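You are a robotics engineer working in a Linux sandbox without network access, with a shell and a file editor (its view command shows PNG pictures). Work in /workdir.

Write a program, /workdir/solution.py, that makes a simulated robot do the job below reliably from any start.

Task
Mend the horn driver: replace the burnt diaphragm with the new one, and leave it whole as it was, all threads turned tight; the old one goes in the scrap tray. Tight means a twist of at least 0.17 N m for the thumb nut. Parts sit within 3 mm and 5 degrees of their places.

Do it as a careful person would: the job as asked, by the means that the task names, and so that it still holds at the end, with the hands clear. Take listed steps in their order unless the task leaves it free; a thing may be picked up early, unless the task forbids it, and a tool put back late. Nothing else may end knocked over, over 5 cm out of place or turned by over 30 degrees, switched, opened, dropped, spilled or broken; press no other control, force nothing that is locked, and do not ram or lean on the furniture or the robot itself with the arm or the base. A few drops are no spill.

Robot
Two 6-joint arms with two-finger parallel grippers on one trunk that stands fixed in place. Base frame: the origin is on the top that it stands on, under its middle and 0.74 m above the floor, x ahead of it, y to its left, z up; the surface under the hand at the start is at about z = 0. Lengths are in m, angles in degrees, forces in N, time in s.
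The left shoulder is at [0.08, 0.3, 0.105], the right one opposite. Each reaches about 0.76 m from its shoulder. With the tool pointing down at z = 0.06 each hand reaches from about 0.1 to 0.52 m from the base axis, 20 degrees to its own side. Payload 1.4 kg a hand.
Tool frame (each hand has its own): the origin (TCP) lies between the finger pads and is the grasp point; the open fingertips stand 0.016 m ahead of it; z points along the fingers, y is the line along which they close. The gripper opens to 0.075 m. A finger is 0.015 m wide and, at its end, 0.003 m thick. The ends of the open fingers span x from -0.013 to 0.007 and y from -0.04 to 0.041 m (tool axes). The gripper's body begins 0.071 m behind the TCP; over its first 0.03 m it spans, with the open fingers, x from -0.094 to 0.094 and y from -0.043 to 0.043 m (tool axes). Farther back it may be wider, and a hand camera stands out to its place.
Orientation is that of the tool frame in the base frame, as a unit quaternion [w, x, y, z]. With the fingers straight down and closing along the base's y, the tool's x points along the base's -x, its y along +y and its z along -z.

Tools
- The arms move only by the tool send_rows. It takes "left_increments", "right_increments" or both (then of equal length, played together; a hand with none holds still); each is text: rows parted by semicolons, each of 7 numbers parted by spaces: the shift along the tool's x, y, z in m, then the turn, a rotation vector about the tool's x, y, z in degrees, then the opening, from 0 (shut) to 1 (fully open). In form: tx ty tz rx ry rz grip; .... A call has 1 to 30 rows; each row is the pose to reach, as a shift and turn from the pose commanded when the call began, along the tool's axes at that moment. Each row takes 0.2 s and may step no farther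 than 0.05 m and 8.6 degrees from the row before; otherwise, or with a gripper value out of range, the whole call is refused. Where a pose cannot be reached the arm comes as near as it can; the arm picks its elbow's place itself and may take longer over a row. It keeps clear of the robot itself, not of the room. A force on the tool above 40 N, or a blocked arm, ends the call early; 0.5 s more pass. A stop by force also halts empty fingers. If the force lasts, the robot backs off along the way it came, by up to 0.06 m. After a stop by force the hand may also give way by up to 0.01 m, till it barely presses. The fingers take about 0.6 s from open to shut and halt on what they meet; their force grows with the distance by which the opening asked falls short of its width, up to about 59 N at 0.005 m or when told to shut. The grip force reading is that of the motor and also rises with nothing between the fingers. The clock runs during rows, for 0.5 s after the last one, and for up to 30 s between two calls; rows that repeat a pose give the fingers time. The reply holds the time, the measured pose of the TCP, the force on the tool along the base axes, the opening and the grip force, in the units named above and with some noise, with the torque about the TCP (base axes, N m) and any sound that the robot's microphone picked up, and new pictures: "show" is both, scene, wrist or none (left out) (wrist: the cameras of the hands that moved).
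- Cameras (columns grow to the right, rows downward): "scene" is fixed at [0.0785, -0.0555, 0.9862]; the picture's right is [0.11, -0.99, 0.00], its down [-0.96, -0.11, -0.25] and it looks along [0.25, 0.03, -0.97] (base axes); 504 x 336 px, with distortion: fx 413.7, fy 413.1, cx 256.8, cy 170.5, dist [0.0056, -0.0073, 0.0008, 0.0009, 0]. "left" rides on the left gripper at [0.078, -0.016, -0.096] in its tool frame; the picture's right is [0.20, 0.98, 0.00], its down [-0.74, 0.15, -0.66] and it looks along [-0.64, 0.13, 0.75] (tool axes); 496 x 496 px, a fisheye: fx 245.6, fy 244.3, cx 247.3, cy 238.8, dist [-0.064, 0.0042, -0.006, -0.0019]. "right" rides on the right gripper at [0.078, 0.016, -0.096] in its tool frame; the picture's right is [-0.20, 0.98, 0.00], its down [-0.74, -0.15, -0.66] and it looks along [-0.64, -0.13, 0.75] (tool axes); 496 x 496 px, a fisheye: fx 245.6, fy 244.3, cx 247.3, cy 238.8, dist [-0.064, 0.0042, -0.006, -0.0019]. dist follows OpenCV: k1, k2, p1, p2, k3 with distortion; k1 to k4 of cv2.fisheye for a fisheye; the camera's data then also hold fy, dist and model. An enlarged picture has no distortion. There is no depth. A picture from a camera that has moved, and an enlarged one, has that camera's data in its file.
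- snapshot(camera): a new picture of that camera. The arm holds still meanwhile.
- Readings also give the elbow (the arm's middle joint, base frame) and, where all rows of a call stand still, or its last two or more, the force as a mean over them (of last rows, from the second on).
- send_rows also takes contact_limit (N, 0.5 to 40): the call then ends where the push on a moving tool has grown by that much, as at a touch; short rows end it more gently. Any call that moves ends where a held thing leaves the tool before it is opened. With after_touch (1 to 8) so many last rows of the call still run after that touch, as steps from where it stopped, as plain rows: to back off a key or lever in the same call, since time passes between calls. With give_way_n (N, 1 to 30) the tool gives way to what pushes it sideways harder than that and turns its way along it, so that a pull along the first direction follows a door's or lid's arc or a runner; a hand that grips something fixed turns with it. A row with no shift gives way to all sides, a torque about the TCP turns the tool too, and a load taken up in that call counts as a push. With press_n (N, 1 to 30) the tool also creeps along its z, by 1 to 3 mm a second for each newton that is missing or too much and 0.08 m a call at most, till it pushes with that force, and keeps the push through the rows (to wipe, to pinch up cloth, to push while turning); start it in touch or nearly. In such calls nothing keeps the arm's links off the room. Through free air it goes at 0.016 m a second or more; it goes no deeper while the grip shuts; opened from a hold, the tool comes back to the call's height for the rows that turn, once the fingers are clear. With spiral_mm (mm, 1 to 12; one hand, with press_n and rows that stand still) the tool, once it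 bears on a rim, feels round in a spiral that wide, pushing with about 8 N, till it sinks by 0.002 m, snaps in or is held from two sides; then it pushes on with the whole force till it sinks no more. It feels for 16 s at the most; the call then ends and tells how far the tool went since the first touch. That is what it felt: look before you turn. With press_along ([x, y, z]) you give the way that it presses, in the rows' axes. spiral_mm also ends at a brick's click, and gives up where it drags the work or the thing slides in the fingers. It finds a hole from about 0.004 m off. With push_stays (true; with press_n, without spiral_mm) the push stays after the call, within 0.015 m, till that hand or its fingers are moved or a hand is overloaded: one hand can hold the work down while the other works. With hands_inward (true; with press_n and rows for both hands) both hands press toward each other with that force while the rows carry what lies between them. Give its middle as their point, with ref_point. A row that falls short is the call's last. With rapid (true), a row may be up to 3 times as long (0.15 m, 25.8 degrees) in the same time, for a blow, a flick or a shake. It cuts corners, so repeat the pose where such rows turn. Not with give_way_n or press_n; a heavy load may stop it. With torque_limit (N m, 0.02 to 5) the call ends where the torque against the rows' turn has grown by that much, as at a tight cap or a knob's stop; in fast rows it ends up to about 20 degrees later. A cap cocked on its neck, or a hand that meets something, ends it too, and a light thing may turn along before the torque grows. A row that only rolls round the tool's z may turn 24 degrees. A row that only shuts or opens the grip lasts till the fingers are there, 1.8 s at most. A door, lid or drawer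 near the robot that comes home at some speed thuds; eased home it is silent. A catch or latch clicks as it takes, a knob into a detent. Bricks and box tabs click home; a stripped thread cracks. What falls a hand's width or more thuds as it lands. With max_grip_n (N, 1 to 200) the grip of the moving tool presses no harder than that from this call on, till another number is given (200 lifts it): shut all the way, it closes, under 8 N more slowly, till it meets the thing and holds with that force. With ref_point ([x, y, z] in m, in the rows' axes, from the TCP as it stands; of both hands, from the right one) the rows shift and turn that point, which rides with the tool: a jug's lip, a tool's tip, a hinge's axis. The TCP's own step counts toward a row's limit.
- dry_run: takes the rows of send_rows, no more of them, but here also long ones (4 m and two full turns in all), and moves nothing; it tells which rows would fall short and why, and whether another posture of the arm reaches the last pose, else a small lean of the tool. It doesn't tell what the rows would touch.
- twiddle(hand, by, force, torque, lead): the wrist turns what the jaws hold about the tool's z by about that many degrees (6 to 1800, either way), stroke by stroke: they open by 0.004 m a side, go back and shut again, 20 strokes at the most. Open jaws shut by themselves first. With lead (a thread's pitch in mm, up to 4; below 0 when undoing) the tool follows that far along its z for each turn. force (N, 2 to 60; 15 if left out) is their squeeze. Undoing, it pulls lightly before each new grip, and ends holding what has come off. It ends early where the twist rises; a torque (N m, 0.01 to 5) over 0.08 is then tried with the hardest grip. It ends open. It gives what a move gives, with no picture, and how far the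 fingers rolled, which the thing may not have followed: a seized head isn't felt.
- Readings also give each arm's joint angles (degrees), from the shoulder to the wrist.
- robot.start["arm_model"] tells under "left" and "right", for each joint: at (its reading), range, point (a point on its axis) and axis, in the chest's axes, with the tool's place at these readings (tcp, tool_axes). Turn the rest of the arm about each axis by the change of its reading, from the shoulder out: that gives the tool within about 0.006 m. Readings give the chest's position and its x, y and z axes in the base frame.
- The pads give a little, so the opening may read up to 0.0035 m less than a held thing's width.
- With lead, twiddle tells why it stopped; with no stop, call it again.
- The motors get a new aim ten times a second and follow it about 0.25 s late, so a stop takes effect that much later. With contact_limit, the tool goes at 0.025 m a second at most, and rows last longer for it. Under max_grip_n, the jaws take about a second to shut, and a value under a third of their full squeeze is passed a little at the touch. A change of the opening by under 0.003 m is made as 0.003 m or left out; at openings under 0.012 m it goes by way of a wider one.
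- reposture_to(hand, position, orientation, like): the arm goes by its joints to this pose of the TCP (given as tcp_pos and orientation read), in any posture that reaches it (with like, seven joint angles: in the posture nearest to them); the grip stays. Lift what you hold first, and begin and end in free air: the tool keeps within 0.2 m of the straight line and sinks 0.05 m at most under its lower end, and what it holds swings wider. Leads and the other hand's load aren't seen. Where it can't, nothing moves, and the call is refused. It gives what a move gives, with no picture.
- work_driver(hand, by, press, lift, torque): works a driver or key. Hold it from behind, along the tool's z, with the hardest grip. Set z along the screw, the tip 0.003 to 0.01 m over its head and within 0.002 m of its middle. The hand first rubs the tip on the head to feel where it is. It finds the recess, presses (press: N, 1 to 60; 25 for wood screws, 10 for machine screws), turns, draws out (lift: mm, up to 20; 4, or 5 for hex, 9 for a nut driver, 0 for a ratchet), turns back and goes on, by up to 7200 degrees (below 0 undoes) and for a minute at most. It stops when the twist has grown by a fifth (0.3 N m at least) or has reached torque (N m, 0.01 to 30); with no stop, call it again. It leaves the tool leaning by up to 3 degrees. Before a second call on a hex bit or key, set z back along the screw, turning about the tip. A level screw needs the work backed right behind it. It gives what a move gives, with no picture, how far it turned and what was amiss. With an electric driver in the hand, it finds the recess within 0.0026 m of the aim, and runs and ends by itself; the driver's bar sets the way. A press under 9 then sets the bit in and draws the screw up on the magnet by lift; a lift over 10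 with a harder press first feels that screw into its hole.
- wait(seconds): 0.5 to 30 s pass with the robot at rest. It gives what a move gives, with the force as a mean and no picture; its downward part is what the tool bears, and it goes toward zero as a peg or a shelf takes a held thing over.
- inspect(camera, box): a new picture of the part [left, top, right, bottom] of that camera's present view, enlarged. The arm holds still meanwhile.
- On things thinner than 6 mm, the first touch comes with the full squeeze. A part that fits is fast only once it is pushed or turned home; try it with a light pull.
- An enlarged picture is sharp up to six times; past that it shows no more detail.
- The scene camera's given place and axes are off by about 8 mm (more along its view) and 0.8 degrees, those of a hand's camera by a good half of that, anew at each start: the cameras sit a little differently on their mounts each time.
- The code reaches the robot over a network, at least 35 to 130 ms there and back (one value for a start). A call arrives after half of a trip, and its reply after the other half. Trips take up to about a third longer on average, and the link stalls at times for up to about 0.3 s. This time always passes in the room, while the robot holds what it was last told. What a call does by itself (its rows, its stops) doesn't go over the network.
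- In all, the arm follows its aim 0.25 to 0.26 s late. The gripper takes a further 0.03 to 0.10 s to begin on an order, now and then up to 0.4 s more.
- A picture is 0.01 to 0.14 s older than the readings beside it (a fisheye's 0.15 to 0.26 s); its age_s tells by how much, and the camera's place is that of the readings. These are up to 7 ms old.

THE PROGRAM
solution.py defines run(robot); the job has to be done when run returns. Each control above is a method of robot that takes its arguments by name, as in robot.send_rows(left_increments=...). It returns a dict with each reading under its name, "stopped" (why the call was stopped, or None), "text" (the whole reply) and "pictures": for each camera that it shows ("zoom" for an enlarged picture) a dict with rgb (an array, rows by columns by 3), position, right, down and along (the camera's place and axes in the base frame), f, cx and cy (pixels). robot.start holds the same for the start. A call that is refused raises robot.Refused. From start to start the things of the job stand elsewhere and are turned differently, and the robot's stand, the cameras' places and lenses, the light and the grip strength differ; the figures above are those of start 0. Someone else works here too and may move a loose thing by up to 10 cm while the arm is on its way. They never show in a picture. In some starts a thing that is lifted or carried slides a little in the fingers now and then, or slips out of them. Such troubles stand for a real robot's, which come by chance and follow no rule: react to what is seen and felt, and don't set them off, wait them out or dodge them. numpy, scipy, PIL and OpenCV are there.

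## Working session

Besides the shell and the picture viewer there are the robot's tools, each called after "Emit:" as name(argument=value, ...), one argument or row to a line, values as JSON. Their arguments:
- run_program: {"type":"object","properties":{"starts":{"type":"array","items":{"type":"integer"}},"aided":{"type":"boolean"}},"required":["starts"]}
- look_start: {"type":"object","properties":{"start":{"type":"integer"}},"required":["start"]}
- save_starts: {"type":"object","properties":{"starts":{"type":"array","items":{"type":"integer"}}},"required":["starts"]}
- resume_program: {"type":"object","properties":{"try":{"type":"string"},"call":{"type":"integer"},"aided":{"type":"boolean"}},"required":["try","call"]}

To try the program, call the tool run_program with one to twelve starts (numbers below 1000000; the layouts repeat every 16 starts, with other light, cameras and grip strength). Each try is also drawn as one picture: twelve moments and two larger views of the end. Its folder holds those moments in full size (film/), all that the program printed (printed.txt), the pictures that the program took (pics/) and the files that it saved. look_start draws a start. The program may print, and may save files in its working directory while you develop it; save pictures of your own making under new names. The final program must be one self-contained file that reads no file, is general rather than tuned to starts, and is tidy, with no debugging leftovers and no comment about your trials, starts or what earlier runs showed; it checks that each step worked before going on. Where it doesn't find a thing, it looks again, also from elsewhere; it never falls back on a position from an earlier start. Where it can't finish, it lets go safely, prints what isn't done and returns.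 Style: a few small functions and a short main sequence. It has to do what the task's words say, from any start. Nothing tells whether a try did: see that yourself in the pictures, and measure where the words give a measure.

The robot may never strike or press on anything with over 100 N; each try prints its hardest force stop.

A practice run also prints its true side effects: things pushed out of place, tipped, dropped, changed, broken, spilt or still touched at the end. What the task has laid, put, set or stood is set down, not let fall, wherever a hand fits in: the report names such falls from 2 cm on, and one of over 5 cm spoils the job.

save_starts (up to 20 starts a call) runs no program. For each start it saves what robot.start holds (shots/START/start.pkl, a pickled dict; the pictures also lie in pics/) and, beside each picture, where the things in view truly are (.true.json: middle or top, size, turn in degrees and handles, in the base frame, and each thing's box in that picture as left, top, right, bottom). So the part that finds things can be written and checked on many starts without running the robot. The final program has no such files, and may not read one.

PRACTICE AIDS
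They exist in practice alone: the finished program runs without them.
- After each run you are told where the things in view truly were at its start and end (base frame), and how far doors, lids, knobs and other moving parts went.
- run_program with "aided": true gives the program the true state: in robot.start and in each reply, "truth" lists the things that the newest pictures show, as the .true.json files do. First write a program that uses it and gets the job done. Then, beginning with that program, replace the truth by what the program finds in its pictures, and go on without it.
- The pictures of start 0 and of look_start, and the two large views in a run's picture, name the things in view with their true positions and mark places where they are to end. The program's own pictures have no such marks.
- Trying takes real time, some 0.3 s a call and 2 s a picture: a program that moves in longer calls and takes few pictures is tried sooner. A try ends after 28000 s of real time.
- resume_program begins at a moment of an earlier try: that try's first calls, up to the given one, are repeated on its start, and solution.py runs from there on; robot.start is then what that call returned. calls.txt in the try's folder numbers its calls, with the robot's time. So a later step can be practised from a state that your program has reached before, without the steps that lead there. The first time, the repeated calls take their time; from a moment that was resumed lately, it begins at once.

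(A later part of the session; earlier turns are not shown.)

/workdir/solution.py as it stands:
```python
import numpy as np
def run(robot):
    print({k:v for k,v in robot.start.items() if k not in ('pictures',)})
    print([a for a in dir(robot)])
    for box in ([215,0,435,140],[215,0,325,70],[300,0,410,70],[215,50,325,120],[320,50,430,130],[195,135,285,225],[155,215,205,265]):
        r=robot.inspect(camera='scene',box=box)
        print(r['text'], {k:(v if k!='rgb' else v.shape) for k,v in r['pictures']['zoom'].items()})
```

View /workdir/v/a.png

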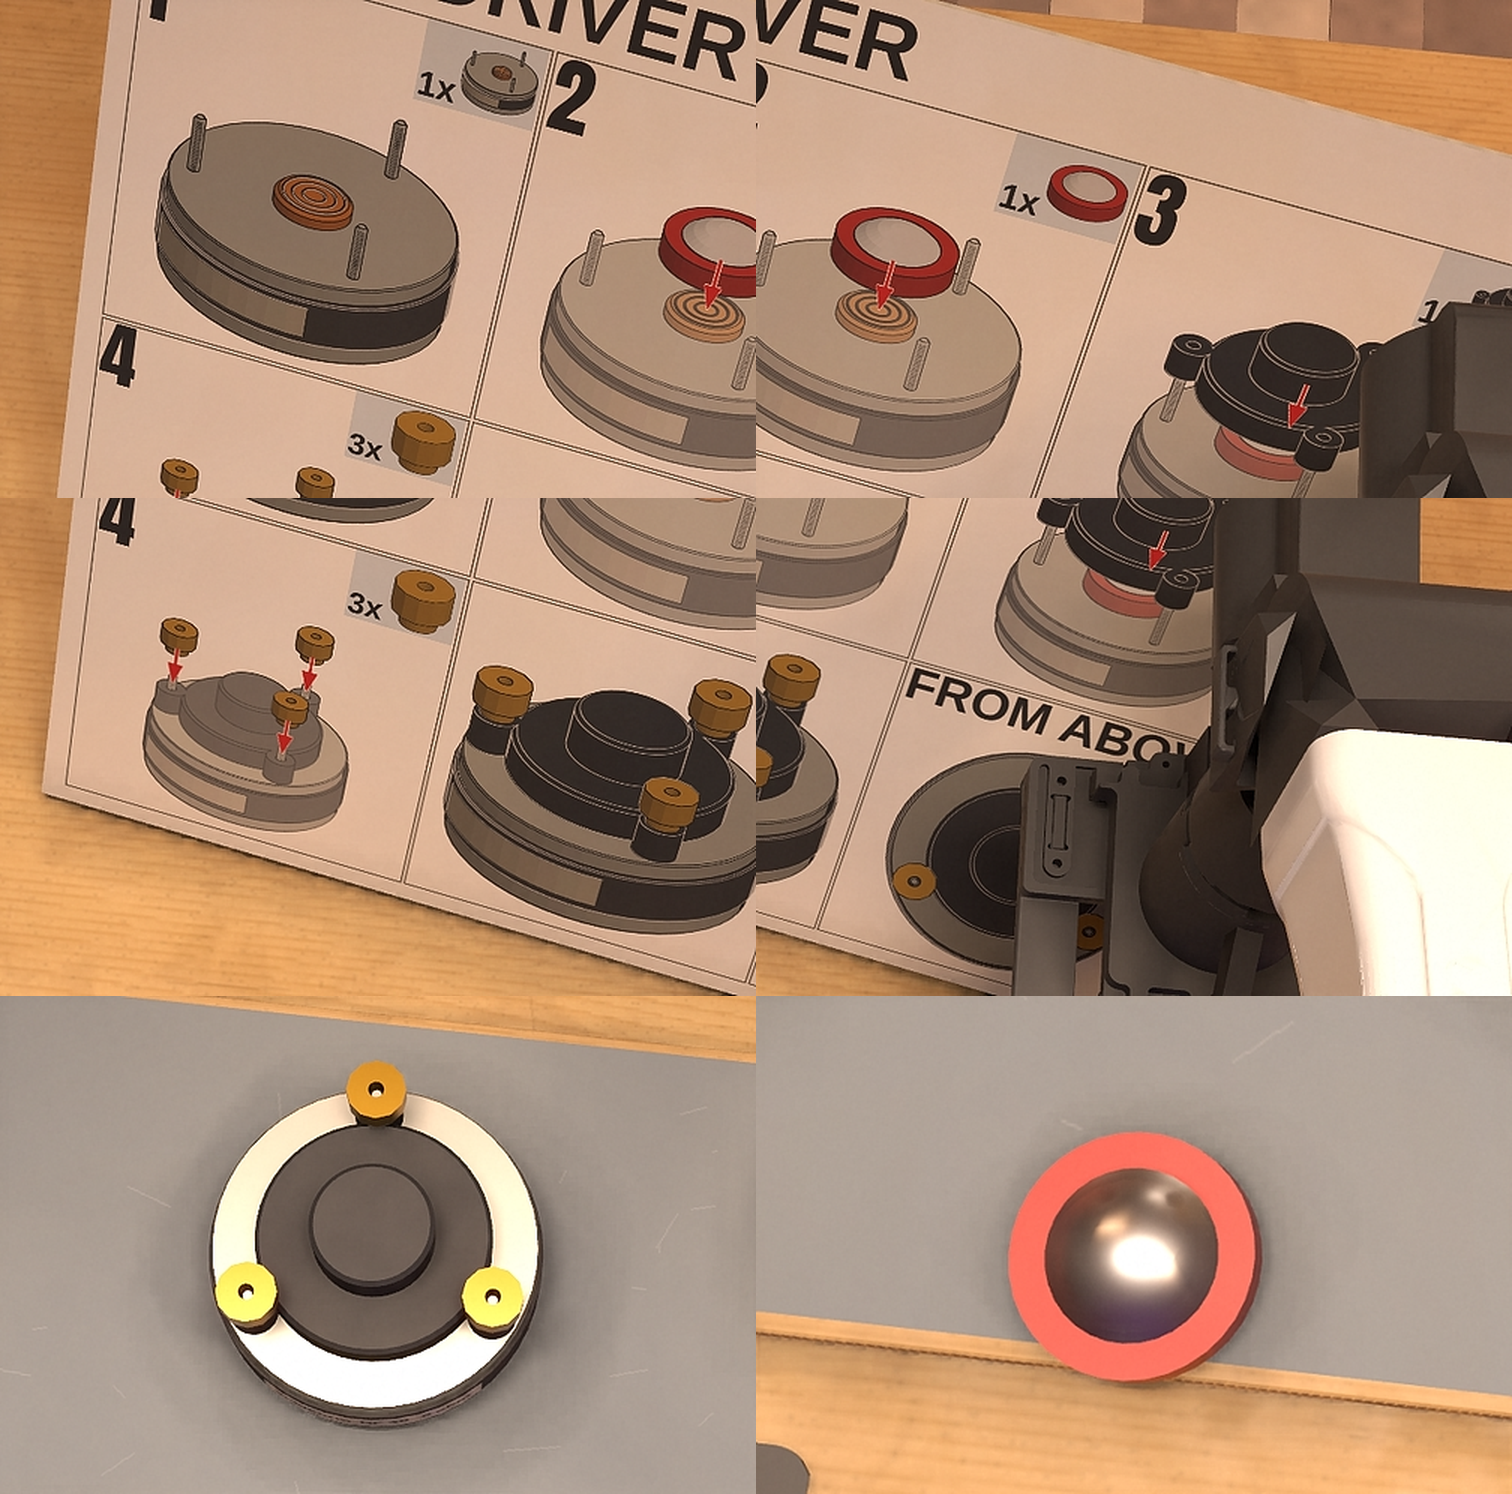

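View /workdir/v/b.png

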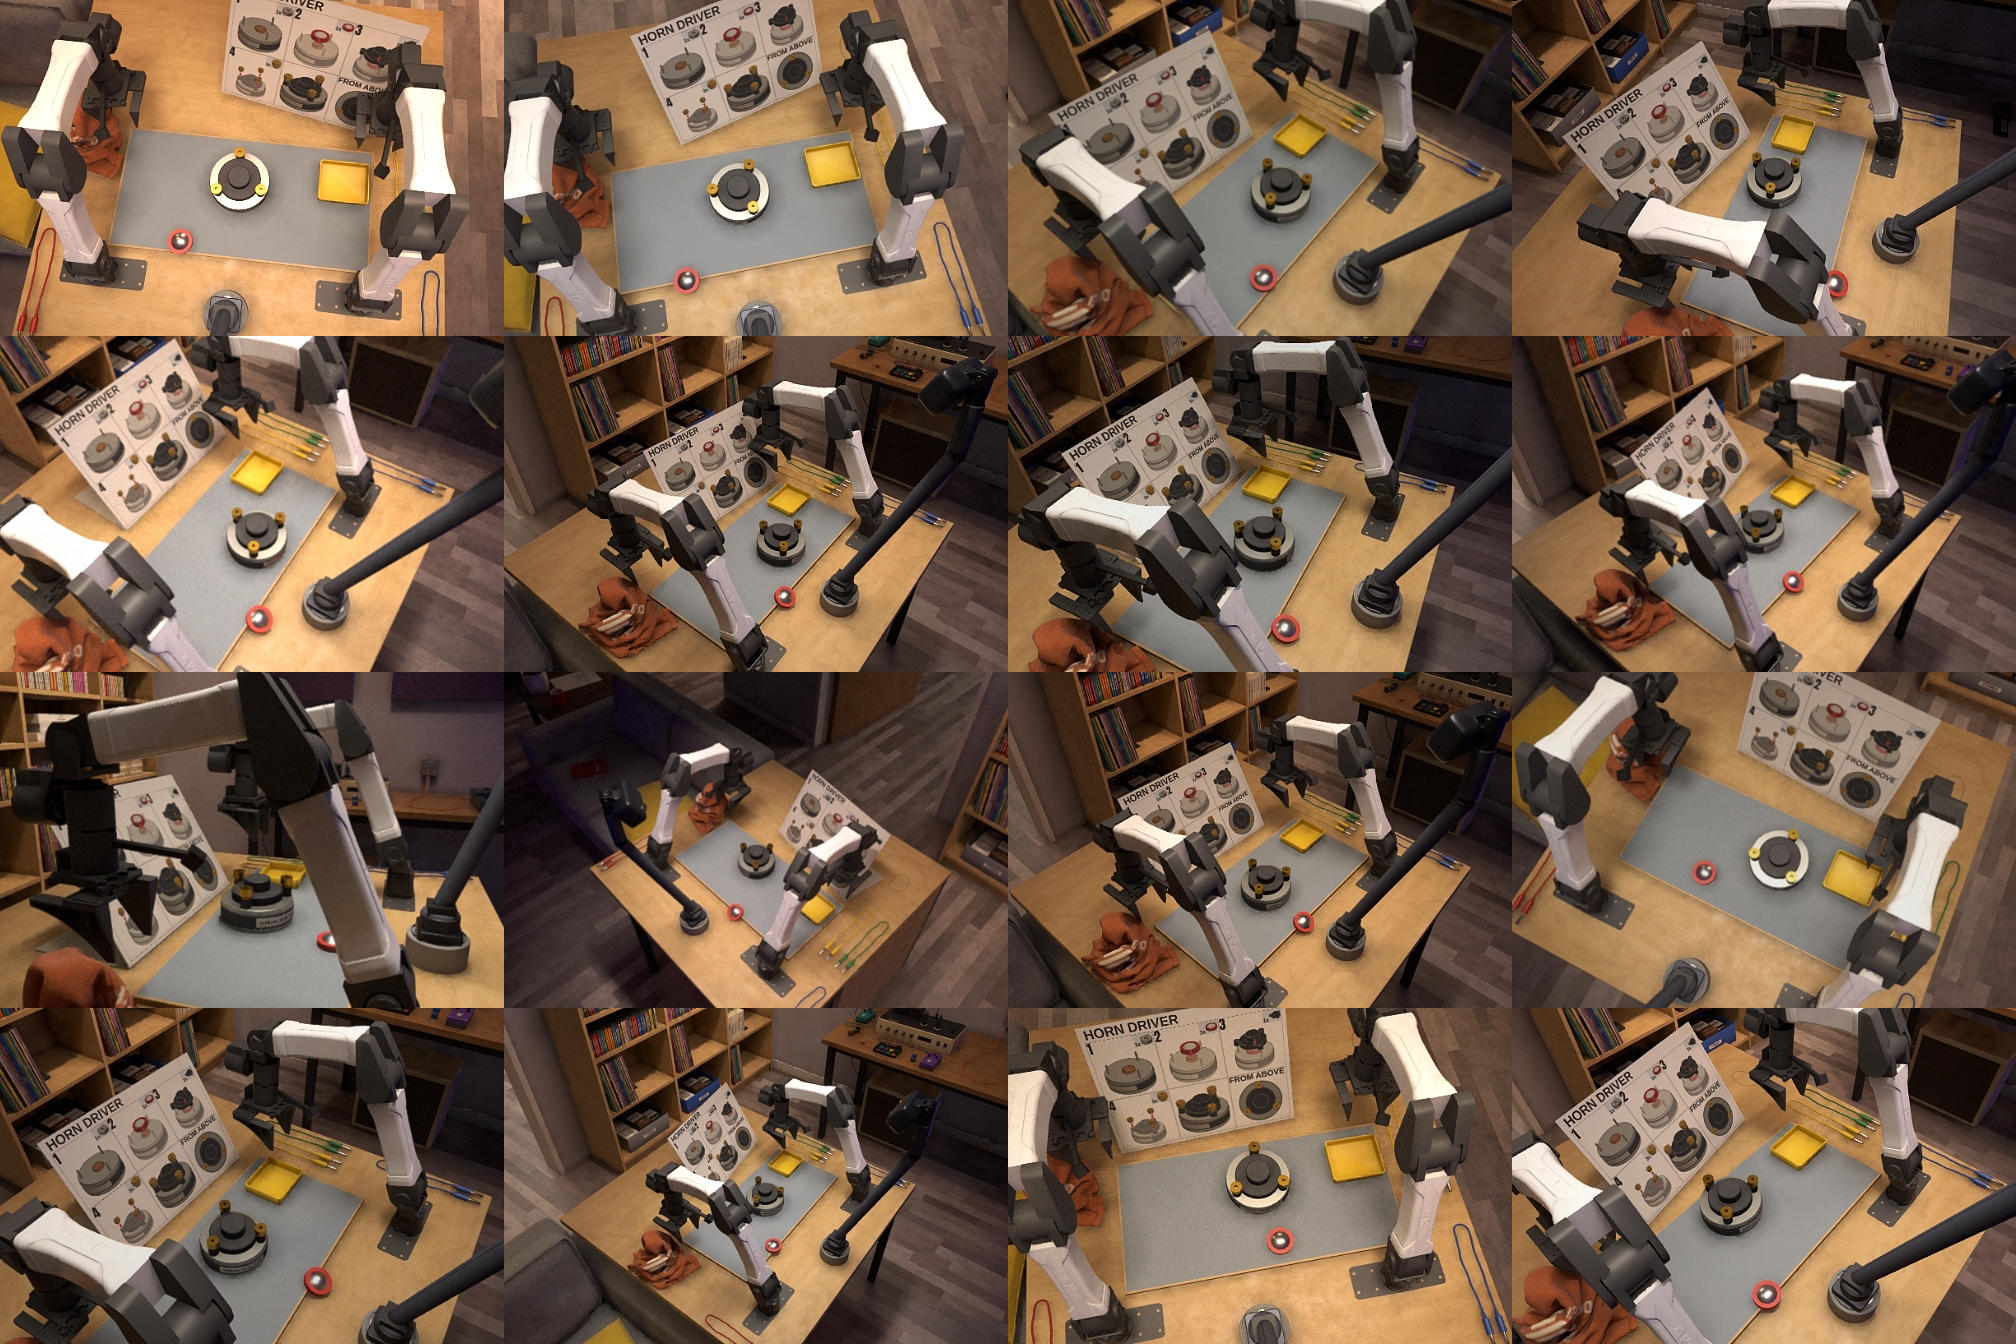

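```bash
cd /workdir; cat > tab.py <<'EOF'
import json,pickle,numpy as np
for s in range(16):
    st=pickle.load(open(f'shots/{s}/start.pkl','rb'))
    th={}
    for c in ('scene','left','right'):
        for t in json.load(open(f'shots/{s}/pics/000_{c}.true.json'))['things']:
            th[(t['name'],tuple(t.get('centre',t.get('top'))))]=t
    p=st['pictures']['scene']
    print('==',s,'cam',p['position'],p['f'],p['rgb'].shape,st['left_tcp_pos'],st['right_tcp_pos'],st['chest position'], st['arm_model']['left']['point'][0], st['arm_model']['right']['point'][0])
    for (n,c),t in th.items():
        if any(k in n for k in('horn','dia','cover','nut','tray')): print('   ',n,c,t.get('size'),t.get('yaw'),t.get('foot_top_z'))
EOF
python3 tab.py
```

```text
== 0 cam [ 0.0785 -0.0555  0.9862] 413.7 (336, 504, 3) [0.3983, 0.2952, 0.1052] [0.3975, -0.2964, 0.126] [-0.0, -0.0001, 0.1049] [0.06, 0.3, -0.0409] [0.06, -0.3, -0.0409]
    horn driver magnet (0.3, 0.004, 0.05) [0.144, 0.144, 0.076] -85.0 [0.012, 0.088]
    new diaphragm (0.147, 0.128, 0.023) [0.058, 0.058, 0.021] 25.0 [0.012, 0.033]
    back cover (0.309, 0.005, 0.078) [0.121, 0.119, 0.04] -85.0 [0.058, 0.098]
    thumb nut (0.358, 0.009, 0.086) [0.025, 0.025, 0.02] -85.0 [0.076, 0.096]
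    thumb nut (0.267, 0.052, 0.086) [0.025, 0.025, 0.02] -85.0 [0.076, 0.096]
    thumb nut (0.276, -0.048, 0.086) [0.025, 0.025, 0.02] -85.0 [0.076, 0.096]
    scrap tray (0.33, -0.245, 0.025) [0.12, 0.1, 0.025] -90.0 [0.012, 0.037]
    horn driver leaflet (0.599, -0.14, 0.133) [0.42, 0.193, 0.265] -101.0 [0.0, 0.265]
== 1 cam [ 0.0189 -0.0085  0.9741] 411.5 (336, 504, 3) [0.3964, 0.2957, 0.1218] [0.3981, -0.296, 0.1271] [-0.0002, 0.0001, 0.1051] [0.06, 0.3, -0.0409] [0.06, -0.3, -0.0409]
    horn driver magnet (0.297, -0.009, 0.05) [0.144, 0.144, 0.076] -125.0 [0.012, 0.088]
    new diaphragm (0.122, 0.143, 0.023) [0.058, 0.058, 0.021] -55.0 [0.012, 0.033]
    back cover (0.304, -0.014, 0.078) [0.121, 0.119, 0.04] -125.0 [0.058, 0.098]
    thumb nut (0.344, -0.042, 0.086) [0.025, 0.025, 0.02] -125.0 [0.076, 0.096]
    thumb nut (0.302, 0.049, 0.086) [0.025, 0.025, 0.02] -125.0 [0.076, 0.096]
    thumb nut (0.244, -0.033, 0.086) [0.025, 0.025, 0.02] -125.0 [0.076, 0.096]
    scrap tray (0.33, -0.245, 0.025) [0.12, 0.1, 0.025] -90.0 [0.012, 0.037]
    horn driver leaflet (0.612, -0.06, 0.133) [0.42, 0.193, 0.265] -74.0 [0.0, 0.265]
== 2 cam [-0.0759  0.4064  0.8475] 414.1 (336, 504, 3) [0.3964, 0.2957, 0.1277] [0.3986, -0.2965, 0.1274] [0.0001, -0.0, 0.105] [0.06, 0.3, -0.0409] [0.06, -0.3, -0.0409]
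    horn driver magnet (0.255, -0.061, 0.05) [0.144, 0.144, 0.076] -107.0 [0.012, 0.088]
    new diaphragm (0.155, 0.125, 0.023) [0.058, 0.058, 0.021] -41.0 [0.012, 0.033]
    back cover (0.263, -0.064, 0.078) [0.121, 0.119, 0.04] -107.0 [0.058, 0.098]
    thumb nut (0.31, -0.079, 0.086) [0.025, 0.025, 0.02] -107.0 [0.076, 0.096]
    thumb nut (0.242, -0.005, 0.086) [0.025, 0.025, 0.02] -107.0 [0.076, 0.096]
    thumb nut (0.212, -0.101, 0.086) [0.025, 0.025, 0.02] -107.0 [0.076, 0.096]
    scrap tray (0.335, -0.254, 0.025) [0.12, 0.1, 0.025] -91.0 [0.012, 0.037]
== 3 cam [0.1465 0.4794 0.8234] 375.1 (336, 504, 3) [0.3978, 0.2957, 0.1197] [0.3974, -0.2964, 0.1206] [-0.0002, -0.0001, 0.1049] [0.06, 0.3, -0.0409] [0.06, -0.3, -0.0409]
    horn driver magnet (0.325, -0.057, 0.05) [0.144, 0.144, 0.076] -110.0 [0.012, 0.088]
    new diaphragm (0.107, 0.147, 0.019) [0.058, 0.058, 0.021] -135.0 [-0.004, 0.042]
    back cover (0.334, -0.061, 0.078) [0.121, 0.119, 0.04] -110.0 [0.058, 0.098]
    thumb nut (0.379, -0.078, 0.086) [0.025, 0.025, 0.02] -110.0 [0.076, 0.096]
    thumb nut (0.315, 0.0, 0.086) [0.025, 0.025, 0.02] -110.0 [0.076, 0.096]
    thumb nut (0.28, -0.094, 0.086) [0.025, 0.025, 0.02] -110.0 [0.076, 0.096]
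    scrap tray (0.33, -0.245, 0.025) [0.12, 0.1, 0.025] -90.0 [0.012, 0.037]
    horn driver leaflet (0.608, -0.048, 0.133) [0.42, 0.193, 0.265] -107.0 [0.0, 0.265]
== 4 cam [-0.0803  0.4177  0.8951] 435.4 (336, 504, 3) [0.3957, 0.2958, 0.1152] [0.3974, -0.2957, 0.1206] [-0.0, 0.0001, 0.105] [0.06, 0.3, -0.0409] [0.06, -0.3, -0.0409]
    horn driver magnet (0.214, -0.059, 0.05) [0.144, 0.144, 0.076] -95.0 [0.012, 0.088]
    new diaphragm (0.104, 0.101, 0.018) [0.058, 0.058, 0.021] -71.0 [-0.002, 0.039]
    back cover (0.223, -0.059, 0.078) [0.121, 0.119, 0.04] -95.0 [0.058, 0.098]
    thumb nut (0.272, -0.063, 0.086) [0.025, 0.025, 0.02] -95.0 [0.076, 0.096]
    thumb nut (0.189, -0.006, 0.086) [0.025, 0.025, 0.02] -95.0 [0.076, 0.096]
    thumb nut (0.181, -0.106, 0.086) [0.025, 0.025, 0.02] -95.0 [0.076, 0.096]
    scrap tray (0.33, -0.245, 0.025) [0.12, 0.1, 0.025] -90.0 [0.012, 0.037]
    horn driver leaflet (0.602, -0.134, 0.133) [0.42, 0.193, 0.265] -91.0 [0.0, 0.265]
== 5 cam [-0.2865  0.7272  0.9965] 452.2 (336, 504, 3) [0.3968, 0.2959, 0.1151] [0.3975, -0.2961, 0.1206] [0.0001, -0.0001, 0.1051] [0.06, 0.3, -0.0409] [0.06, -0.3, -0.0409]
    horn driver magnet (0.227, -0.053, 0.05) [0.144, 0.144, 0.076] -79.0 [0.012, 0.088]
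    new diaphragm (0.114, 0.085, 0.021) [0.058, 0.058, 0.021] 94.0 [-0.001, 0.042]
    back cover (0.237, -0.051, 0.078) [0.121, 0.119, 0.04] -79.0 [0.058, 0.098]
    thumb nut (0.284, -0.042, 0.086) [0.025, 0.025, 0.02] -79.0 [0.076, 0.096]
    thumb nut (0.19, -0.009, 0.086) [0.025, 0.025, 0.02] -79.0 [0.076, 0.096]
    thumb nut (0.208, -0.107, 0.086) [0.025, 0.025, 0.02] -79.0 [0.076, 0.096]
    scrap tray (0.33, -0.245, 0.025) [0.12, 0.1, 0.025] -90.0 [0.012, 0.037]
    horn driver leaflet (0.557, -0.13, 0.133) [0.42, 0.193, 0.265] -95.0 [0.0, 0.265]
== 6 cam [-0.0321  0.5481  0.762 ] 416.0 (336, 504, 3) [0.3974, 0.2953, 0.1151] [0.3979, -0.2957, 0.1205] [-0.0001, -0.0, 0.1049] [0.06, 0.3, -0.0409] [0.06, -0.3, -0.0409]
    horn driver magnet (0.282, -0.036, 0.05) [0.144, 0.144, 0.076] -66.0 [0.012, 0.088]
    new diaphragm (0.145, 0.136, 0.017) [0.058, 0.058, 0.021] 12.0 [-0.001, 0.035]
    back cover (0.291, -0.032, 0.078) [0.121, 0.119, 0.04] -66.0 [0.058, 0.098]
    thumb nut (0.335, -0.013, 0.086) [0.025, 0.025, 0.02] -66.0 [0.076, 0.096]
    thumb nut (0.236, -0.001, 0.086) [0.025, 0.025, 0.02] -66.0 [0.076, 0.096]
    thumb nut (0.276, -0.094, 0.086) [0.025, 0.025, 0.02] -66.0 [0.076, 0.096]
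    scrap tray (0.38, -0.245, 0.025) [0.12, 0.1, 0.025] -90.0 [0.012, 0.037]
    horn driver leaflet (0.603, -0.088, 0.133) [0.42, 0.193, 0.265] -96.0 [0.0, 0.265]
== 7 cam [-0.2457  0.6773  0.9697] 452.2 (336, 504, 3) [0.3986, 0.2961, 0.1201] [0.398, -0.296, 0.1206] [-0.0, 0.0001, 0.105] [0.06, 0.3, -0.0409] [0.06, -0.3, -0.0409]
    horn driver magnet (0.345, -0.029, 0.05) [0.144, 0.144, 0.076] -91.0 [0.012, 0.088]
    new diaphragm (0.165, 0.049, 0.021) [0.058, 0.058, 0.021] -110.0 [-0.004, 0.046]
    back cover (0.354, -0.029, 0.078) [0.121, 0.119, 0.04] -91.0 [0.058, 0.098]
    thumb nut (0.403, -0.03, 0.086) [0.025, 0.025, 0.02] -91.0 [0.076, 0.096]
    thumb nut (0.317, 0.022, 0.086) [0.025, 0.025, 0.02] -91.0 [0.076, 0.096]
    thumb nut (0.315, -0.079, 0.086) [0.025, 0.025, 0.02] -91.0 [0.076, 0.096]
    scrap tray (0.38, -0.245, 0.025) [0.12, 0.1, 0.025] -90.0 [0.012, 0.037]
== 8 cam [0.0741 0.7589 0.389 ] 452.2 (336, 504, 3) [0.3963, 0.2962, 0.1208] [0.3978, -0.2957, 0.1262] [0.0001, -0.0001, 0.1051] [0.06, 0.3, -0.0409] [0.06, -0.3, -0.0409]
    horn driver magnet (0.328, -0.04, 0.05) [0.144, 0.144, 0.076] -124.0 [0.012, 0.088]
    new diaphragm (0.169, 0.026, 0.023) [0.058, 0.058, 0.021] -166.0 [0.012, 0.033]
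    back cover (0.336, -0.045, 0.078) [0.121, 0.119, 0.04] -124.0 [0.058, 0.098]
    thumb nut (0.377, -0.073, 0.086) [0.025, 0.025, 0.02] -124.0 [0.076, 0.096]
    thumb nut (0.332, 0.018, 0.086) [0.025, 0.025, 0.02] -124.0 [0.076, 0.096]
    thumb nut (0.276, -0.066, 0.086) [0.025, 0.025, 0.02] -124.0 [0.076, 0.096]
    scrap tray (0.334, -0.279, 0.025) [0.12, 0.1, 0.025] -90.0 [0.012, 0.037]
== 9 cam [-0.4388 -0.7685  1.3514] 452.2 (336, 504, 3) [0.3969, 0.2954, 0.1153] [0.397, -0.2961, 0.1206] [-0.0, -0.0, 0.1049] [0.06, 0.3, -0.0409] [0.06, -0.3, -0.0409]
    horn driver magnet (0.33, 0.036, 0.05) [0.144, 0.144, 0.076] -106.0 [0.012, 0.088]
    new diaphragm (0.124, -0.071, 0.021) [0.058, 0.058, 0.021] -104.0 [-0.003, 0.046]
    back cover (0.339, 0.034, 0.078) [0.121, 0.119, 0.04] -106.0 [0.058, 0.098]
    thumb nut (0.386, 0.02, 0.086) [0.025, 0.025, 0.02] -106.0 [0.076, 0.096]
    thumb nut (0.316, 0.092, 0.086) [0.025, 0.025, 0.02] -106.0 [0.076, 0.096]
    thumb nut (0.289, -0.004, 0.086) [0.025, 0.025, 0.02] -106.0 [0.076, 0.096]
    scrap tray (0.34, -0.249, 0.025) [0.12, 0.1, 0.025] -89.0 [0.012, 0.037]
    horn driver leaflet (0.584, -0.114, 0.133) [0.42, 0.193, 0.265] -100.0 [0.0, 0.265]
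== 10 cam [-0.298   0.6667  0.9946] 452.2 (336, 504, 3) [0.3965, 0.2957, 0.1151] [0.3978, -0.2966, 0.1206] [0.0, -0.0, 0.105] [0.06, 0.3, -0.0409] [0.06, -0.3, -0.0409]
    horn driver magnet (0.269, 0.002, 0.05) [0.144, 0.144, 0.076] -99.0 [0.012, 0.088]
    new diaphragm (0.117, 0.02, 0.021) [0.058, 0.058, 0.021] -69.0 [-0.004, 0.046]
    back cover (0.278, 0.001, 0.078) [0.121, 0.119, 0.04] -99.0 [0.058, 0.098]
    thumb nut (0.326, -0.007, 0.086) [0.025, 0.025, 0.02] -99.0 [0.076, 0.096]
    thumb nut (0.247, 0.056, 0.086) [0.025, 0.025, 0.02] -99.0 [0.076, 0.096]
    thumb nut (0.233, -0.043, 0.086) [0.025, 0.025, 0.02] -99.0 [0.076, 0.096]
    scrap tray (0.33, -0.255, 0.025) [0.12, 0.1, 0.025] -90.0 [0.012, 0.037]
    horn driver leaflet (0.582, -0.029, 0.133) [0.42, 0.193, 0.265] -93.0 [0.0, 0.265]
== 11 cam [ 0.125  -0.1521  0.9765] 401.7 (336, 504, 3) [0.3979, 0.2952, 0.1148] [0.3976, -0.296, 0.1203] [0.0001, 0.0001, 0.105] [0.06, 0.3, -0.0409] [0.06, -0.3, -0.0409]
    horn driver magnet (0.339, -0.067, 0.05) [0.144, 0.144, 0.076] -97.0 [0.012, 0.088]
    new diaphragm (0.236, 0.085, 0.023) [0.058, 0.058, 0.021] 119.0 [0.012, 0.033]
    back cover (0.349, -0.069, 0.078) [0.121, 0.119, 0.04] -97.0 [0.058, 0.098]
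    thumb nut (0.397, -0.075, 0.086) [0.025, 0.025, 0.02] -97.0 [0.076, 0.096]
    thumb nut (0.317, -0.014, 0.086) [0.025, 0.025, 0.02] -97.0 [0.076, 0.096]
    thumb nut (0.304, -0.114, 0.086) [0.025, 0.025, 0.02] -97.0 [0.076, 0.096]
    scrap tray (0.38, -0.245, 0.025) [0.12, 0.1, 0.025] -90.0 [0.012, 0.037]
== 12 cam [-0.0067  0.4507  0.794 ] 452.2 (336, 504, 3) [0.3941, 0.2956, 0.1163] [0.3972, -0.2956, 0.1218] [-0.0002, -0.0001, 0.105] [0.06, 0.3, -0.0409] [0.06, -0.3, -0.0409]
    horn driver magnet (0.353, -0.028, 0.05) [0.144, 0.144, 0.076] -129.0 [0.012, 0.088]
    new diaphragm (0.16, -0.046, 0.02) [0.058, 0.058, 0.021] -123.0 [-0.004, 0.043]
    back cover (0.36, -0.033, 0.078) [0.121, 0.119, 0.04] -129.0 [0.058, 0.098]
    thumb nut (0.398, -0.064, 0.086) [0.025, 0.025, 0.02] -129.0 [0.076, 0.096]
    thumb nut (0.362, 0.03, 0.086) [0.025, 0.025, 0.02] -129.0 [0.076, 0.096]
    thumb nut (0.299, -0.048, 0.086) [0.025, 0.025, 0.02] -129.0 [0.076, 0.096]
    scrap tray (0.38, -0.245, 0.025) [0.12, 0.1, 0.025] -90.0 [0.012, 0.037]
    horn driver leaflet (0.62, -0.087, 0.133) [0.42, 0.193, 0.265] -93.0 [0.0, 0.265]
== 13 cam [-0.3782  0.9052  1.2859] 452.2 (336, 504, 3) [0.3963, 0.2959, 0.1161] [0.3967, -0.296, 0.1216] [-0.0002, -0.0, 0.1049] [0.06, 0.3, -0.0409] [0.06, -0.3, -0.0409]
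    horn driver magnet (0.33, -0.04, 0.05) [0.144, 0.144, 0.076] -117.0 [0.012, 0.088]
    new diaphragm (0.183, 0.109, 0.023) [0.058, 0.058, 0.021] 34.0 [0.012, 0.033]
    back cover (0.338, -0.044, 0.078) [0.121, 0.119, 0.04] -117.0 [0.058, 0.098]
    thumb nut (0.382, -0.066, 0.086) [0.025, 0.025, 0.02] -117.0 [0.076, 0.096]
    thumb nut (0.326, 0.018, 0.086) [0.025, 0.025, 0.02] -117.0 [0.076, 0.096]
    thumb nut (0.281, -0.072, 0.086) [0.025, 0.025, 0.02] -117.0 [0.076, 0.096]
    scrap tray (0.388, -0.263, 0.025) [0.12, 0.1, 0.025] -89.0 [0.012, 0.037]
== 14 cam [-0.0507  0.0142  0.9736] 452.2 (336, 504, 3) [0.3968, 0.2959, 0.1154] [0.3977, -0.2959, 0.1206] [0.0, -0.0001, 0.105] [0.06, 0.3, -0.0409] [0.06, -0.3, -0.0409]
    horn driver magnet (0.313, -0.043, 0.05) [0.144, 0.144, 0.076] -92.0 [0.012, 0.088]
    new diaphragm (0.174, -0.067, 0.023) [0.058, 0.058, 0.021] 76.0 [0.012, 0.033]
    back cover (0.323, -0.044, 0.078) [0.121, 0.119, 0.04] -92.0 [0.058, 0.098]
    thumb nut (0.371, -0.045, 0.086) [0.025, 0.025, 0.02] -92.0 [0.076, 0.096]
    thumb nut (0.286, 0.008, 0.086) [0.025, 0.025, 0.02] -92.0 [0.076, 0.096]
    thumb nut (0.283, -0.092, 0.086) [0.025, 0.025, 0.02] -92.0 [0.076, 0.096]
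    scrap tray (0.333, -0.272, 0.025) [0.12, 0.1, 0.025] -90.0 [0.012, 0.037]
    horn driver leaflet (0.558, 0.054, 0.133) [0.42, 0.193, 0.265] -87.0 [0.0, 0.265]
== 15 cam [-0.1129  0.3578  0.8093] 408.4 (336, 504, 3) [0.3967, 0.2958, 0.1201] [0.3965, -0.2963, 0.1255] [0.0, -0.0, 0.1049] [0.06, 0.3, -0.0409] [0.06, -0.3, -0.0409]
    horn driver magnet (0.332, 0.006, 0.05) [0.144, 0.144, 0.076] -81.0 [0.012, 0.088]
    new diaphragm (0.131, 0.111, 0.023) [0.058, 0.058, 0.021] -90.0 [0.012, 0.033]
    back cover (0.341, 0.008, 0.078) [0.121, 0.119, 0.04] -81.0 [0.058, 0.098]
    thumb nut (0.389, 0.015, 0.086) [0.025, 0.025, 0.02] -81.0 [0.076, 0.096]
    thumb nut (0.295, 0.051, 0.086) [0.025, 0.025, 0.02] -81.0 [0.076, 0.096]
    thumb nut (0.311, -0.048, 0.086) [0.025, 0.025, 0.02] -81.0 [0.076, 0.096]
    scrap tray (0.334, -0.246, 0.025) [0.12, 0.1, 0.025] -90.0 [0.012, 0.037]
    horn driver leaflet (0.589, -0.026, 0.133) [0.42, 0.193, 0.265] -80.0 [0.0, 0.265]
```

View /workdir/runs/002_start0/film.png

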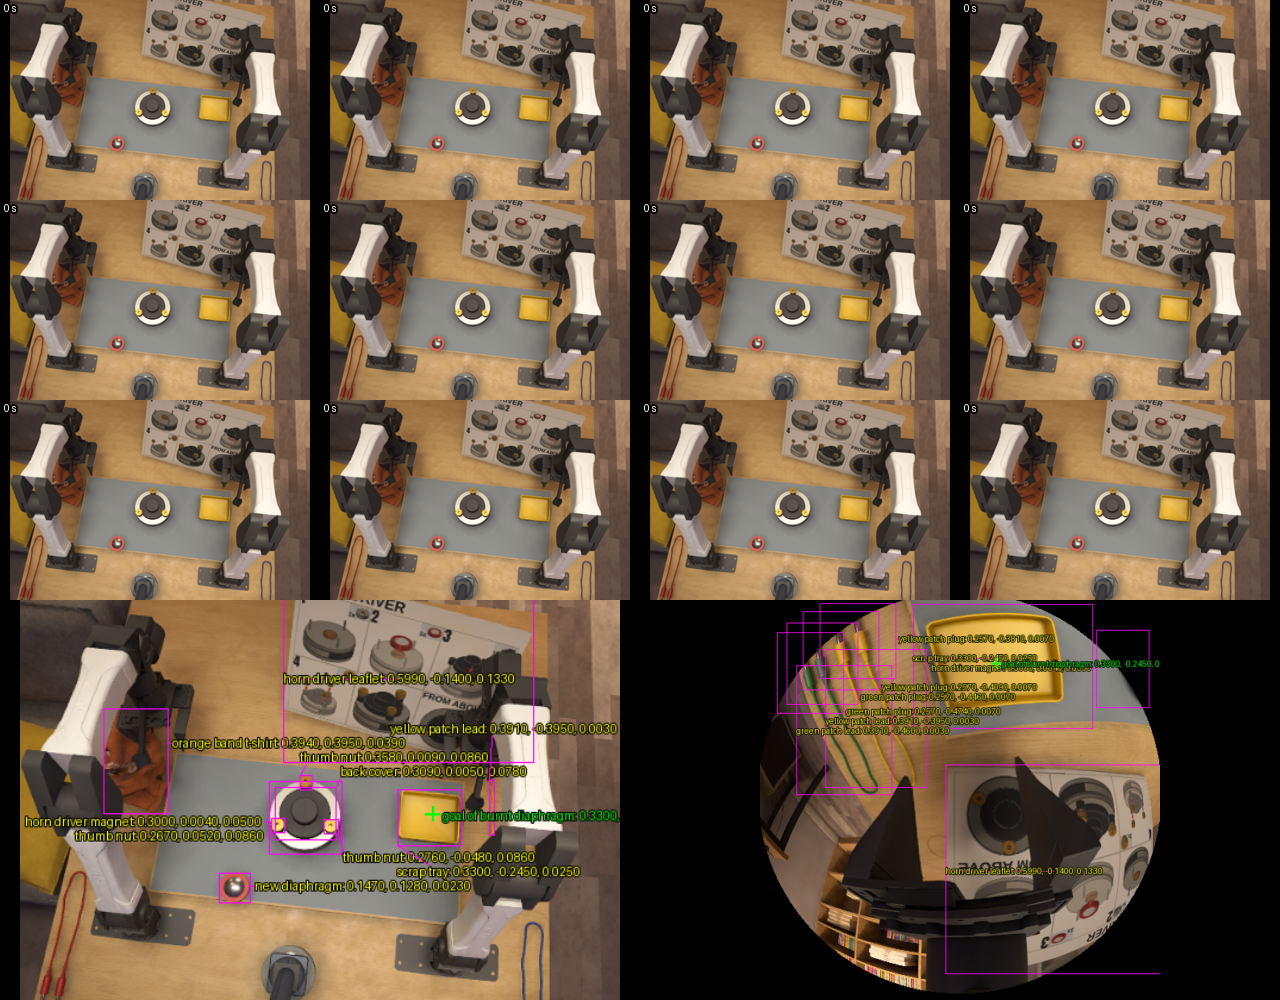

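```bash
cd /workdir; mkdir -p dev; cat > dev/base.py <<'EOF'
import numpy as np, cv2, pickle, time
from scipy.spatial.transform import Rotation as Rot
np.set_printoptions(precision=4, suppress=True, linewidth=160)

def down(yaw):
    """Tool pointing down, the camera looking toward the heading yaw (degrees)."""
    return Rot.from_euler('z', yaw, degrees=True).as_matrix() @ np.diag([-1., 1., -1.])

class Arm:
    def __init__(s, robot, side):
        s.robot, s.side = robot, side
        s.r = robot.start
        s.grip = min(1.0, s.r[side + '_grip_width'] / 0.075)
    @property
    def p(s): return np.array(s.r[s.side + '_tcp_pos'])
    @property
    def R(s):
        w, x, y, z = s.r[s.side + '_orientation']
        return Rot.from_quat([x, y, z, w]).as_matrix()
    @property
    def F(s): return np.array(s.r[s.side + '_wrist_force'])
    @property
    def T(s): return np.array(s.r[s.side + '_wrist_torque'])
    @property
    def q(s): return np.array(s.r[s.side + '_joint angles'])
    @property
    def w(s): return s.r[s.side + '_grip_width']
    def rows(s, rows, **kw):
        txt = '; '.join(' '.join('%.5f' % v for v in r) for r in rows)
        s.r = s.robot.send_rows(**{s.side + '_increments': txt}, **kw)
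        return s.r
    def step(s, dp=(0,0,0), dR=None, grip=None, speed=0.03, rs=6., hold=1, **kw):
        if grip is not None: s.grip = grip
        R = s.R
        t = R.T @ np.asarray(dp, float)
        rv = np.zeros(3) if dR is None else R.T @ Rot.from_matrix(dR).as_rotvec(degrees=True)
        n = int(max(1, np.ceil(np.linalg.norm(t) / speed), np.ceil(np.linalg.norm(rv) / rs)))
        rows = [[*(t * k / n), *(rv * k / n), s.grip] for k in range(1, n + 1)]
        return s.rows(rows + [rows[-1]] * hold, **kw)
    def go(s, p, R=None, tol=0.001, tries=3, **kw):
        for i in range(tries):
            dR = None if R is None else R @ s.R.T
            s.step(np.asarray(p) - s.p, dR, **kw)
            s.log('go')
            if s.r['stopped'] or np.linalg.norm(s.p - p) < tol: break
    def log(s, tag=''):
        R = s.R
        print(tag, 't=%.1f' % s.r['time_s'], 'p', s.p, 'z', R[:, 2].round(3), 'yaw %.1f' % np.degrees(np.arctan2(-R[1, 0], -R[0, 0])), 'F', s.F, 'T', s.T, 'w', s.w, s.r[s.side + '_grasp_force'], 'q', s.q, s.r['stopped'] or '')

def things(r, name):
    return [t for t in r.get('truth', []) if t['name'] == name]
def save(name, r):
    pickle.dump(r, open(name + '.pkl', 'wb'))
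EOF
cat > dev/e1.py <<'EOF'
def run(robot):
    a = Arm(robot, 'right')
    c = np.array(things(robot.start, 'horn driver magnet')[0]['centre'])
    yaw = np.degrees(np.arctan2(c[1] + .3, c[0] - .06))
    a.go([0.33, -0.28, 0.18], down(0), tries=1)
    a.go([c[0], c[1], 0.17], down(yaw), tries=4)
    print(a.r['text'])
    save('s1', robot.snapshot(camera='right'))
    save('z1', robot.inspect(camera='right', box=[150, 60, 350, 260]))
    save('z2', robot.inspect(camera='right', box=[140, 160, 360, 380]))
    for d in ([1,0,0],[0,1,0],[0,0,1]):
        for sg in (1,1,1,1,-1,-1,-1,-1,-1,-1,1,1):
            p0 = a.p
            a.step(np.array(d) * sg * 0.002)
            print(d, sg, (a.p - p0) * 1000, a.F, a.T, a.q)
    a.step(grip=0.0, hold=4)
    a.log()
    save('s2', robot.snapshot(camera='right'))
    save('z3', robot.inspect(camera='right', box=[200, 170, 300, 270]))
    a.step(grip=0.45, hold=4)
    a.log()
    save('z4', robot.inspect(camera='right', box=[180, 160, 320, 300]))
EOF
cat dev/base.py dev/e1.py > solution.py
```

```text
(no output)
```

Emit:
run_program(
  starts=[0],
  aided=true,
)

```text
start 0: the program ran to its end; ended at 44 s after 49 calls; force stops 0; side effects: none; picture: runs/003_start0/film.png
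truly, at the start (base frame, m): horn driver magnet middle [0.3, 0.004, 0.05], turned -85.0 degrees; new diaphragm middle [0.147, 0.128, 0.023], turned 25.0 degrees; back cover middle [0.309, 0.005, 0.078], turned -85.0 degrees; thumb nut middle [0.358, 0.009, 0.086], turned -85.0 degrees; thumb nut middle [0.267, 0.052, 0.086], turned -85.0 degrees; thumb nut middle [0.276, -0.048, 0.086], turned -85.0 degrees; scrap top [0.33, -0.245, 0.016], turned -90.0 degrees; orange band t-shirt middle [0.394, 0.395, 0.039], its own corners (two of the hem, then the upper outer ends) [[0.396, 0.325, 0.001], [0.362, 0.404, 0.002], [0.491, 0.406, 0.001], [0.324, 0.337, 0.001]], the middle of its top edge [0.452, 0.468, 0.009], 17% lying open; scrap tray middle [0.33, -0.245, 0.025], turned -90.0 degrees; yellow patch lead middle [0.391, -0.395, 0.003]; yellow patch plug middle [0.257, -0.381, 0.007], turned -101.0 degrees; green patch lead middle [0.391, -0.46, 0.003]; yellow patch plug middle [0.257, -0.409, 0.007], turned -167.0 degrees; green patch plug middle [0.257, -0.446, 0.007], turned -127.0 degrees; green patch plug middle [0.257, -0.474, 0.007], turned -100.0 degrees; horn driver leaflet middle [0.599, -0.14, 0.133], turned -101.0 degrees
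truly, at the end (base frame, m): horn driver magnet middle [0.3, 0.004, 0.05], turned -85.0 degrees; new diaphragm middle [0.147, 0.128, 0.023], turned 25.0 degrees; back cover middle [0.309, 0.005, 0.078], turned -85.0 degrees; thumb nut middle [0.358, 0.009, 0.086], turned -85.0 degrees; thumb nut middle [0.267, 0.052, 0.086], turned -85.0 degrees; thumb nut middle [0.276, -0.048, 0.086], turned -85.0 degrees; scrap top [0.33, -0.245, 0.016], turned -90.0 degrees; orange band t-shirt middle [0.394, 0.395, 0.039], its own corners (two of the hem, then the upper outer ends) [[0.396, 0.325, 0.001], [0.362, 0.404, 0.002], [0.491, 0.406, 0.001], [0.324, 0.337, 0.001]], the middle of its top edge [0.452, 0.468, 0.009], 17% lying open; driver board middle [0.27, -0.01, 0.006], turned -90.0 degrees; scrap tray middle [0.33, -0.245, 0.025], turned -90.0 degrees; horn driver leaflet middle [0.599, -0.14, 0.133], turned -101.0 degrees; yellow patch plug middle [0.257, -0.381, 0.007], turned -101.0 degrees; yellow patch lead middle [0.391, -0.395, 0.003]; yellow patch plug middle [0.257, -0.409, 0.007], turned -167.0 degrees; green patch plug middle [0.257, -0.446, 0.007], turned -127.0 degrees; red patch lead middle [0.05, 0.445, 0.003]
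.01 -0.03  0.03] [37.3 20.5  0.  70.8 87.6 90.   5.6]
[0, 1, 0] 1 [ 0.8  2.1 -0.2] [-0.8 -0.8 -0.9] [0.01 0.01 0.  ] [37.5 20.9  0.  70.3 87.6 90.   5.8]
[0, 1, 0] -1 [ 0.2 -0.3  0. ] [ 0.3 -0.7  0.5] [ 0.    0.04 -0.01] [37.5 20.9  0.  70.3 87.5 90.   5.8]
[0, 1, 0] -1 [ 0.3 -0.9 -0.2] [1.  2.  0.2] [ 0.02 -0.02  0.  ] [37.3 20.9  0.  70.4 87.5 90.   5.8]
[0, 1, 0] -1 [-0.5 -1.4 -1.5] [0.5 1.2 0. ] [-0.04 -0.01 -0.01] [37.2 20.9  0.  70.8 87.5 90.   5.7]
[0, 1, 0] -1 [ 0.6 -1.9 -0.6] [1.2 1.5 1.3] [ 0.03 -0.01 -0.01] [36.9 20.8  0.  71.1 87.5 90.   5.4]
[0, 1, 0] -1 [-1.  -2.5 -0.1] [-0.2  0.3  0.3] [-0.02 -0.03  0.  ] [36.6 20.4  0.  71.7 87.4 90.   5.2]
[0, 1, 0] -1 [ 0.2 -1.8  0. ] [1.5 2.2 1.2] [-0.03 -0.01 -0.05] [36.4 20.2  0.  72.  87.3 90.   4.9]
[0, 1, 0] 1 [-0.2  0.3  0. ] [0.4 0.6 0.1] [-0.04 -0.02  0.  ] [36.5 20.2  0.  72.  87.4 90.   4.9]
[0, 1, 0] 1 [-0.6  0.8 -0.1] [-0.6 -0.7 -0.5] [ 0.01 -0.01  0.01] [36.6 20.2  0.  72.  87.4 90.   5. ]
[0, 0, 1] 1 [0.  0.  0.1] [-1.4 -0.7 -0.8] [-0.01  0.    0.01] [36.6 20.2  0.  71.9 87.4 90.   5. ]
[0, 0, 1] 1 [0.6 0.4 1.5] [-0.3 -0.8 -1.3] [ 0.   -0.01  0.04] [36.6 20.2  0.  71.5 87.6 90.   5. ]
[0, 0, 1] 1 [0.1 0.  0.1] [-0.1 -0.5 -0.9] [-0.02 -0.01  0.03] [36.6 20.2  0.  71.5 87.6 90.   5. ]
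[0, 0, 1] 1 [-0.2  0.2  0.4] [-0.8 -0.4 -1. ] [ 0.   -0.02  0.  ] [36.7 20.2  0.  71.4 87.6 90.   5. ]
[0, 0, 1] -1 [0.3 0.1 0.6] [-0.7  0.  -1. ] [-0.02 -0.03  0.02] [36.7 20.2  0.  71.3 87.6 90.   5. ]
[0, 0, 1] -1 [ 0.1  0.3 -0.1] [0.4 0.6 0.5] [-0.02 -0.01  0.04] [36.7 20.2  0.  71.4 87.5 90.   5. ]
[0, 0, 1] -1 [ 0.3  0.2 -1.7] [1.1 0.1 0.6] [-0.02  0.03 -0.02] [36.7 20.2  0.  71.7 87.1 90.   5. ]
[0, 0, 1] -1 [ 0.1  0.  -1.8] [0.2 0.6 0.7] [-0.05  0.02  0.  ] [36.6 20.2  0.  72.2 86.8 90.   5. ]
[0, 0, 1] -1 [ 0.  -0.1 -3.1] [ 0.9 -0.3  0.8] [-0.01  0.01  0.01] [36.7 20.1  0.  73.  86.2 90.   5. ]
[0, 0, 1] -1 [-0.1  0.1 -2.1] [0.7 0.4 0.1] [-0.04 -0.01  0.02] [36.7 20.1  0.  73.4 85.7 90.   5. ]
[0, 0, 1] 1 [-0.3 -0.1  0.3] [0.7 0.2 0.3] [-0.02 -0.01  0.01] [36.7 20.1  0.  73.4 85.8 90.   5. ]
[0, 0, 1] 1 [0.2 0.1 0.6] [-0.8 -0.1 -0.9] [ 0.   -0.01  0.  ] [36.7 20.2  0.  73.2 86.  90.   5. ]
 t=41.7 p [ 0.3127 -0.1067  0.159 ] z [ 0.012  0.008 -1.   ] yaw 31.8 F [0.2 0.  0.5] T [ 0.03  0.   -0.02] w 0.0 42.9 q [36.7 20.1  0.  72.9 86.2 90.   5. ] 
 t=43.5 p [ 0.3126 -0.1067  0.159 ] z [ 0.012  0.008 -1.   ] yaw 31.8 F [ 0.   0.5 -0.8] T [0.   0.03 0.  ] w 0.034 0.1 q [36.7 20.1  0.  72.9 86.2 90.   5. ]
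```

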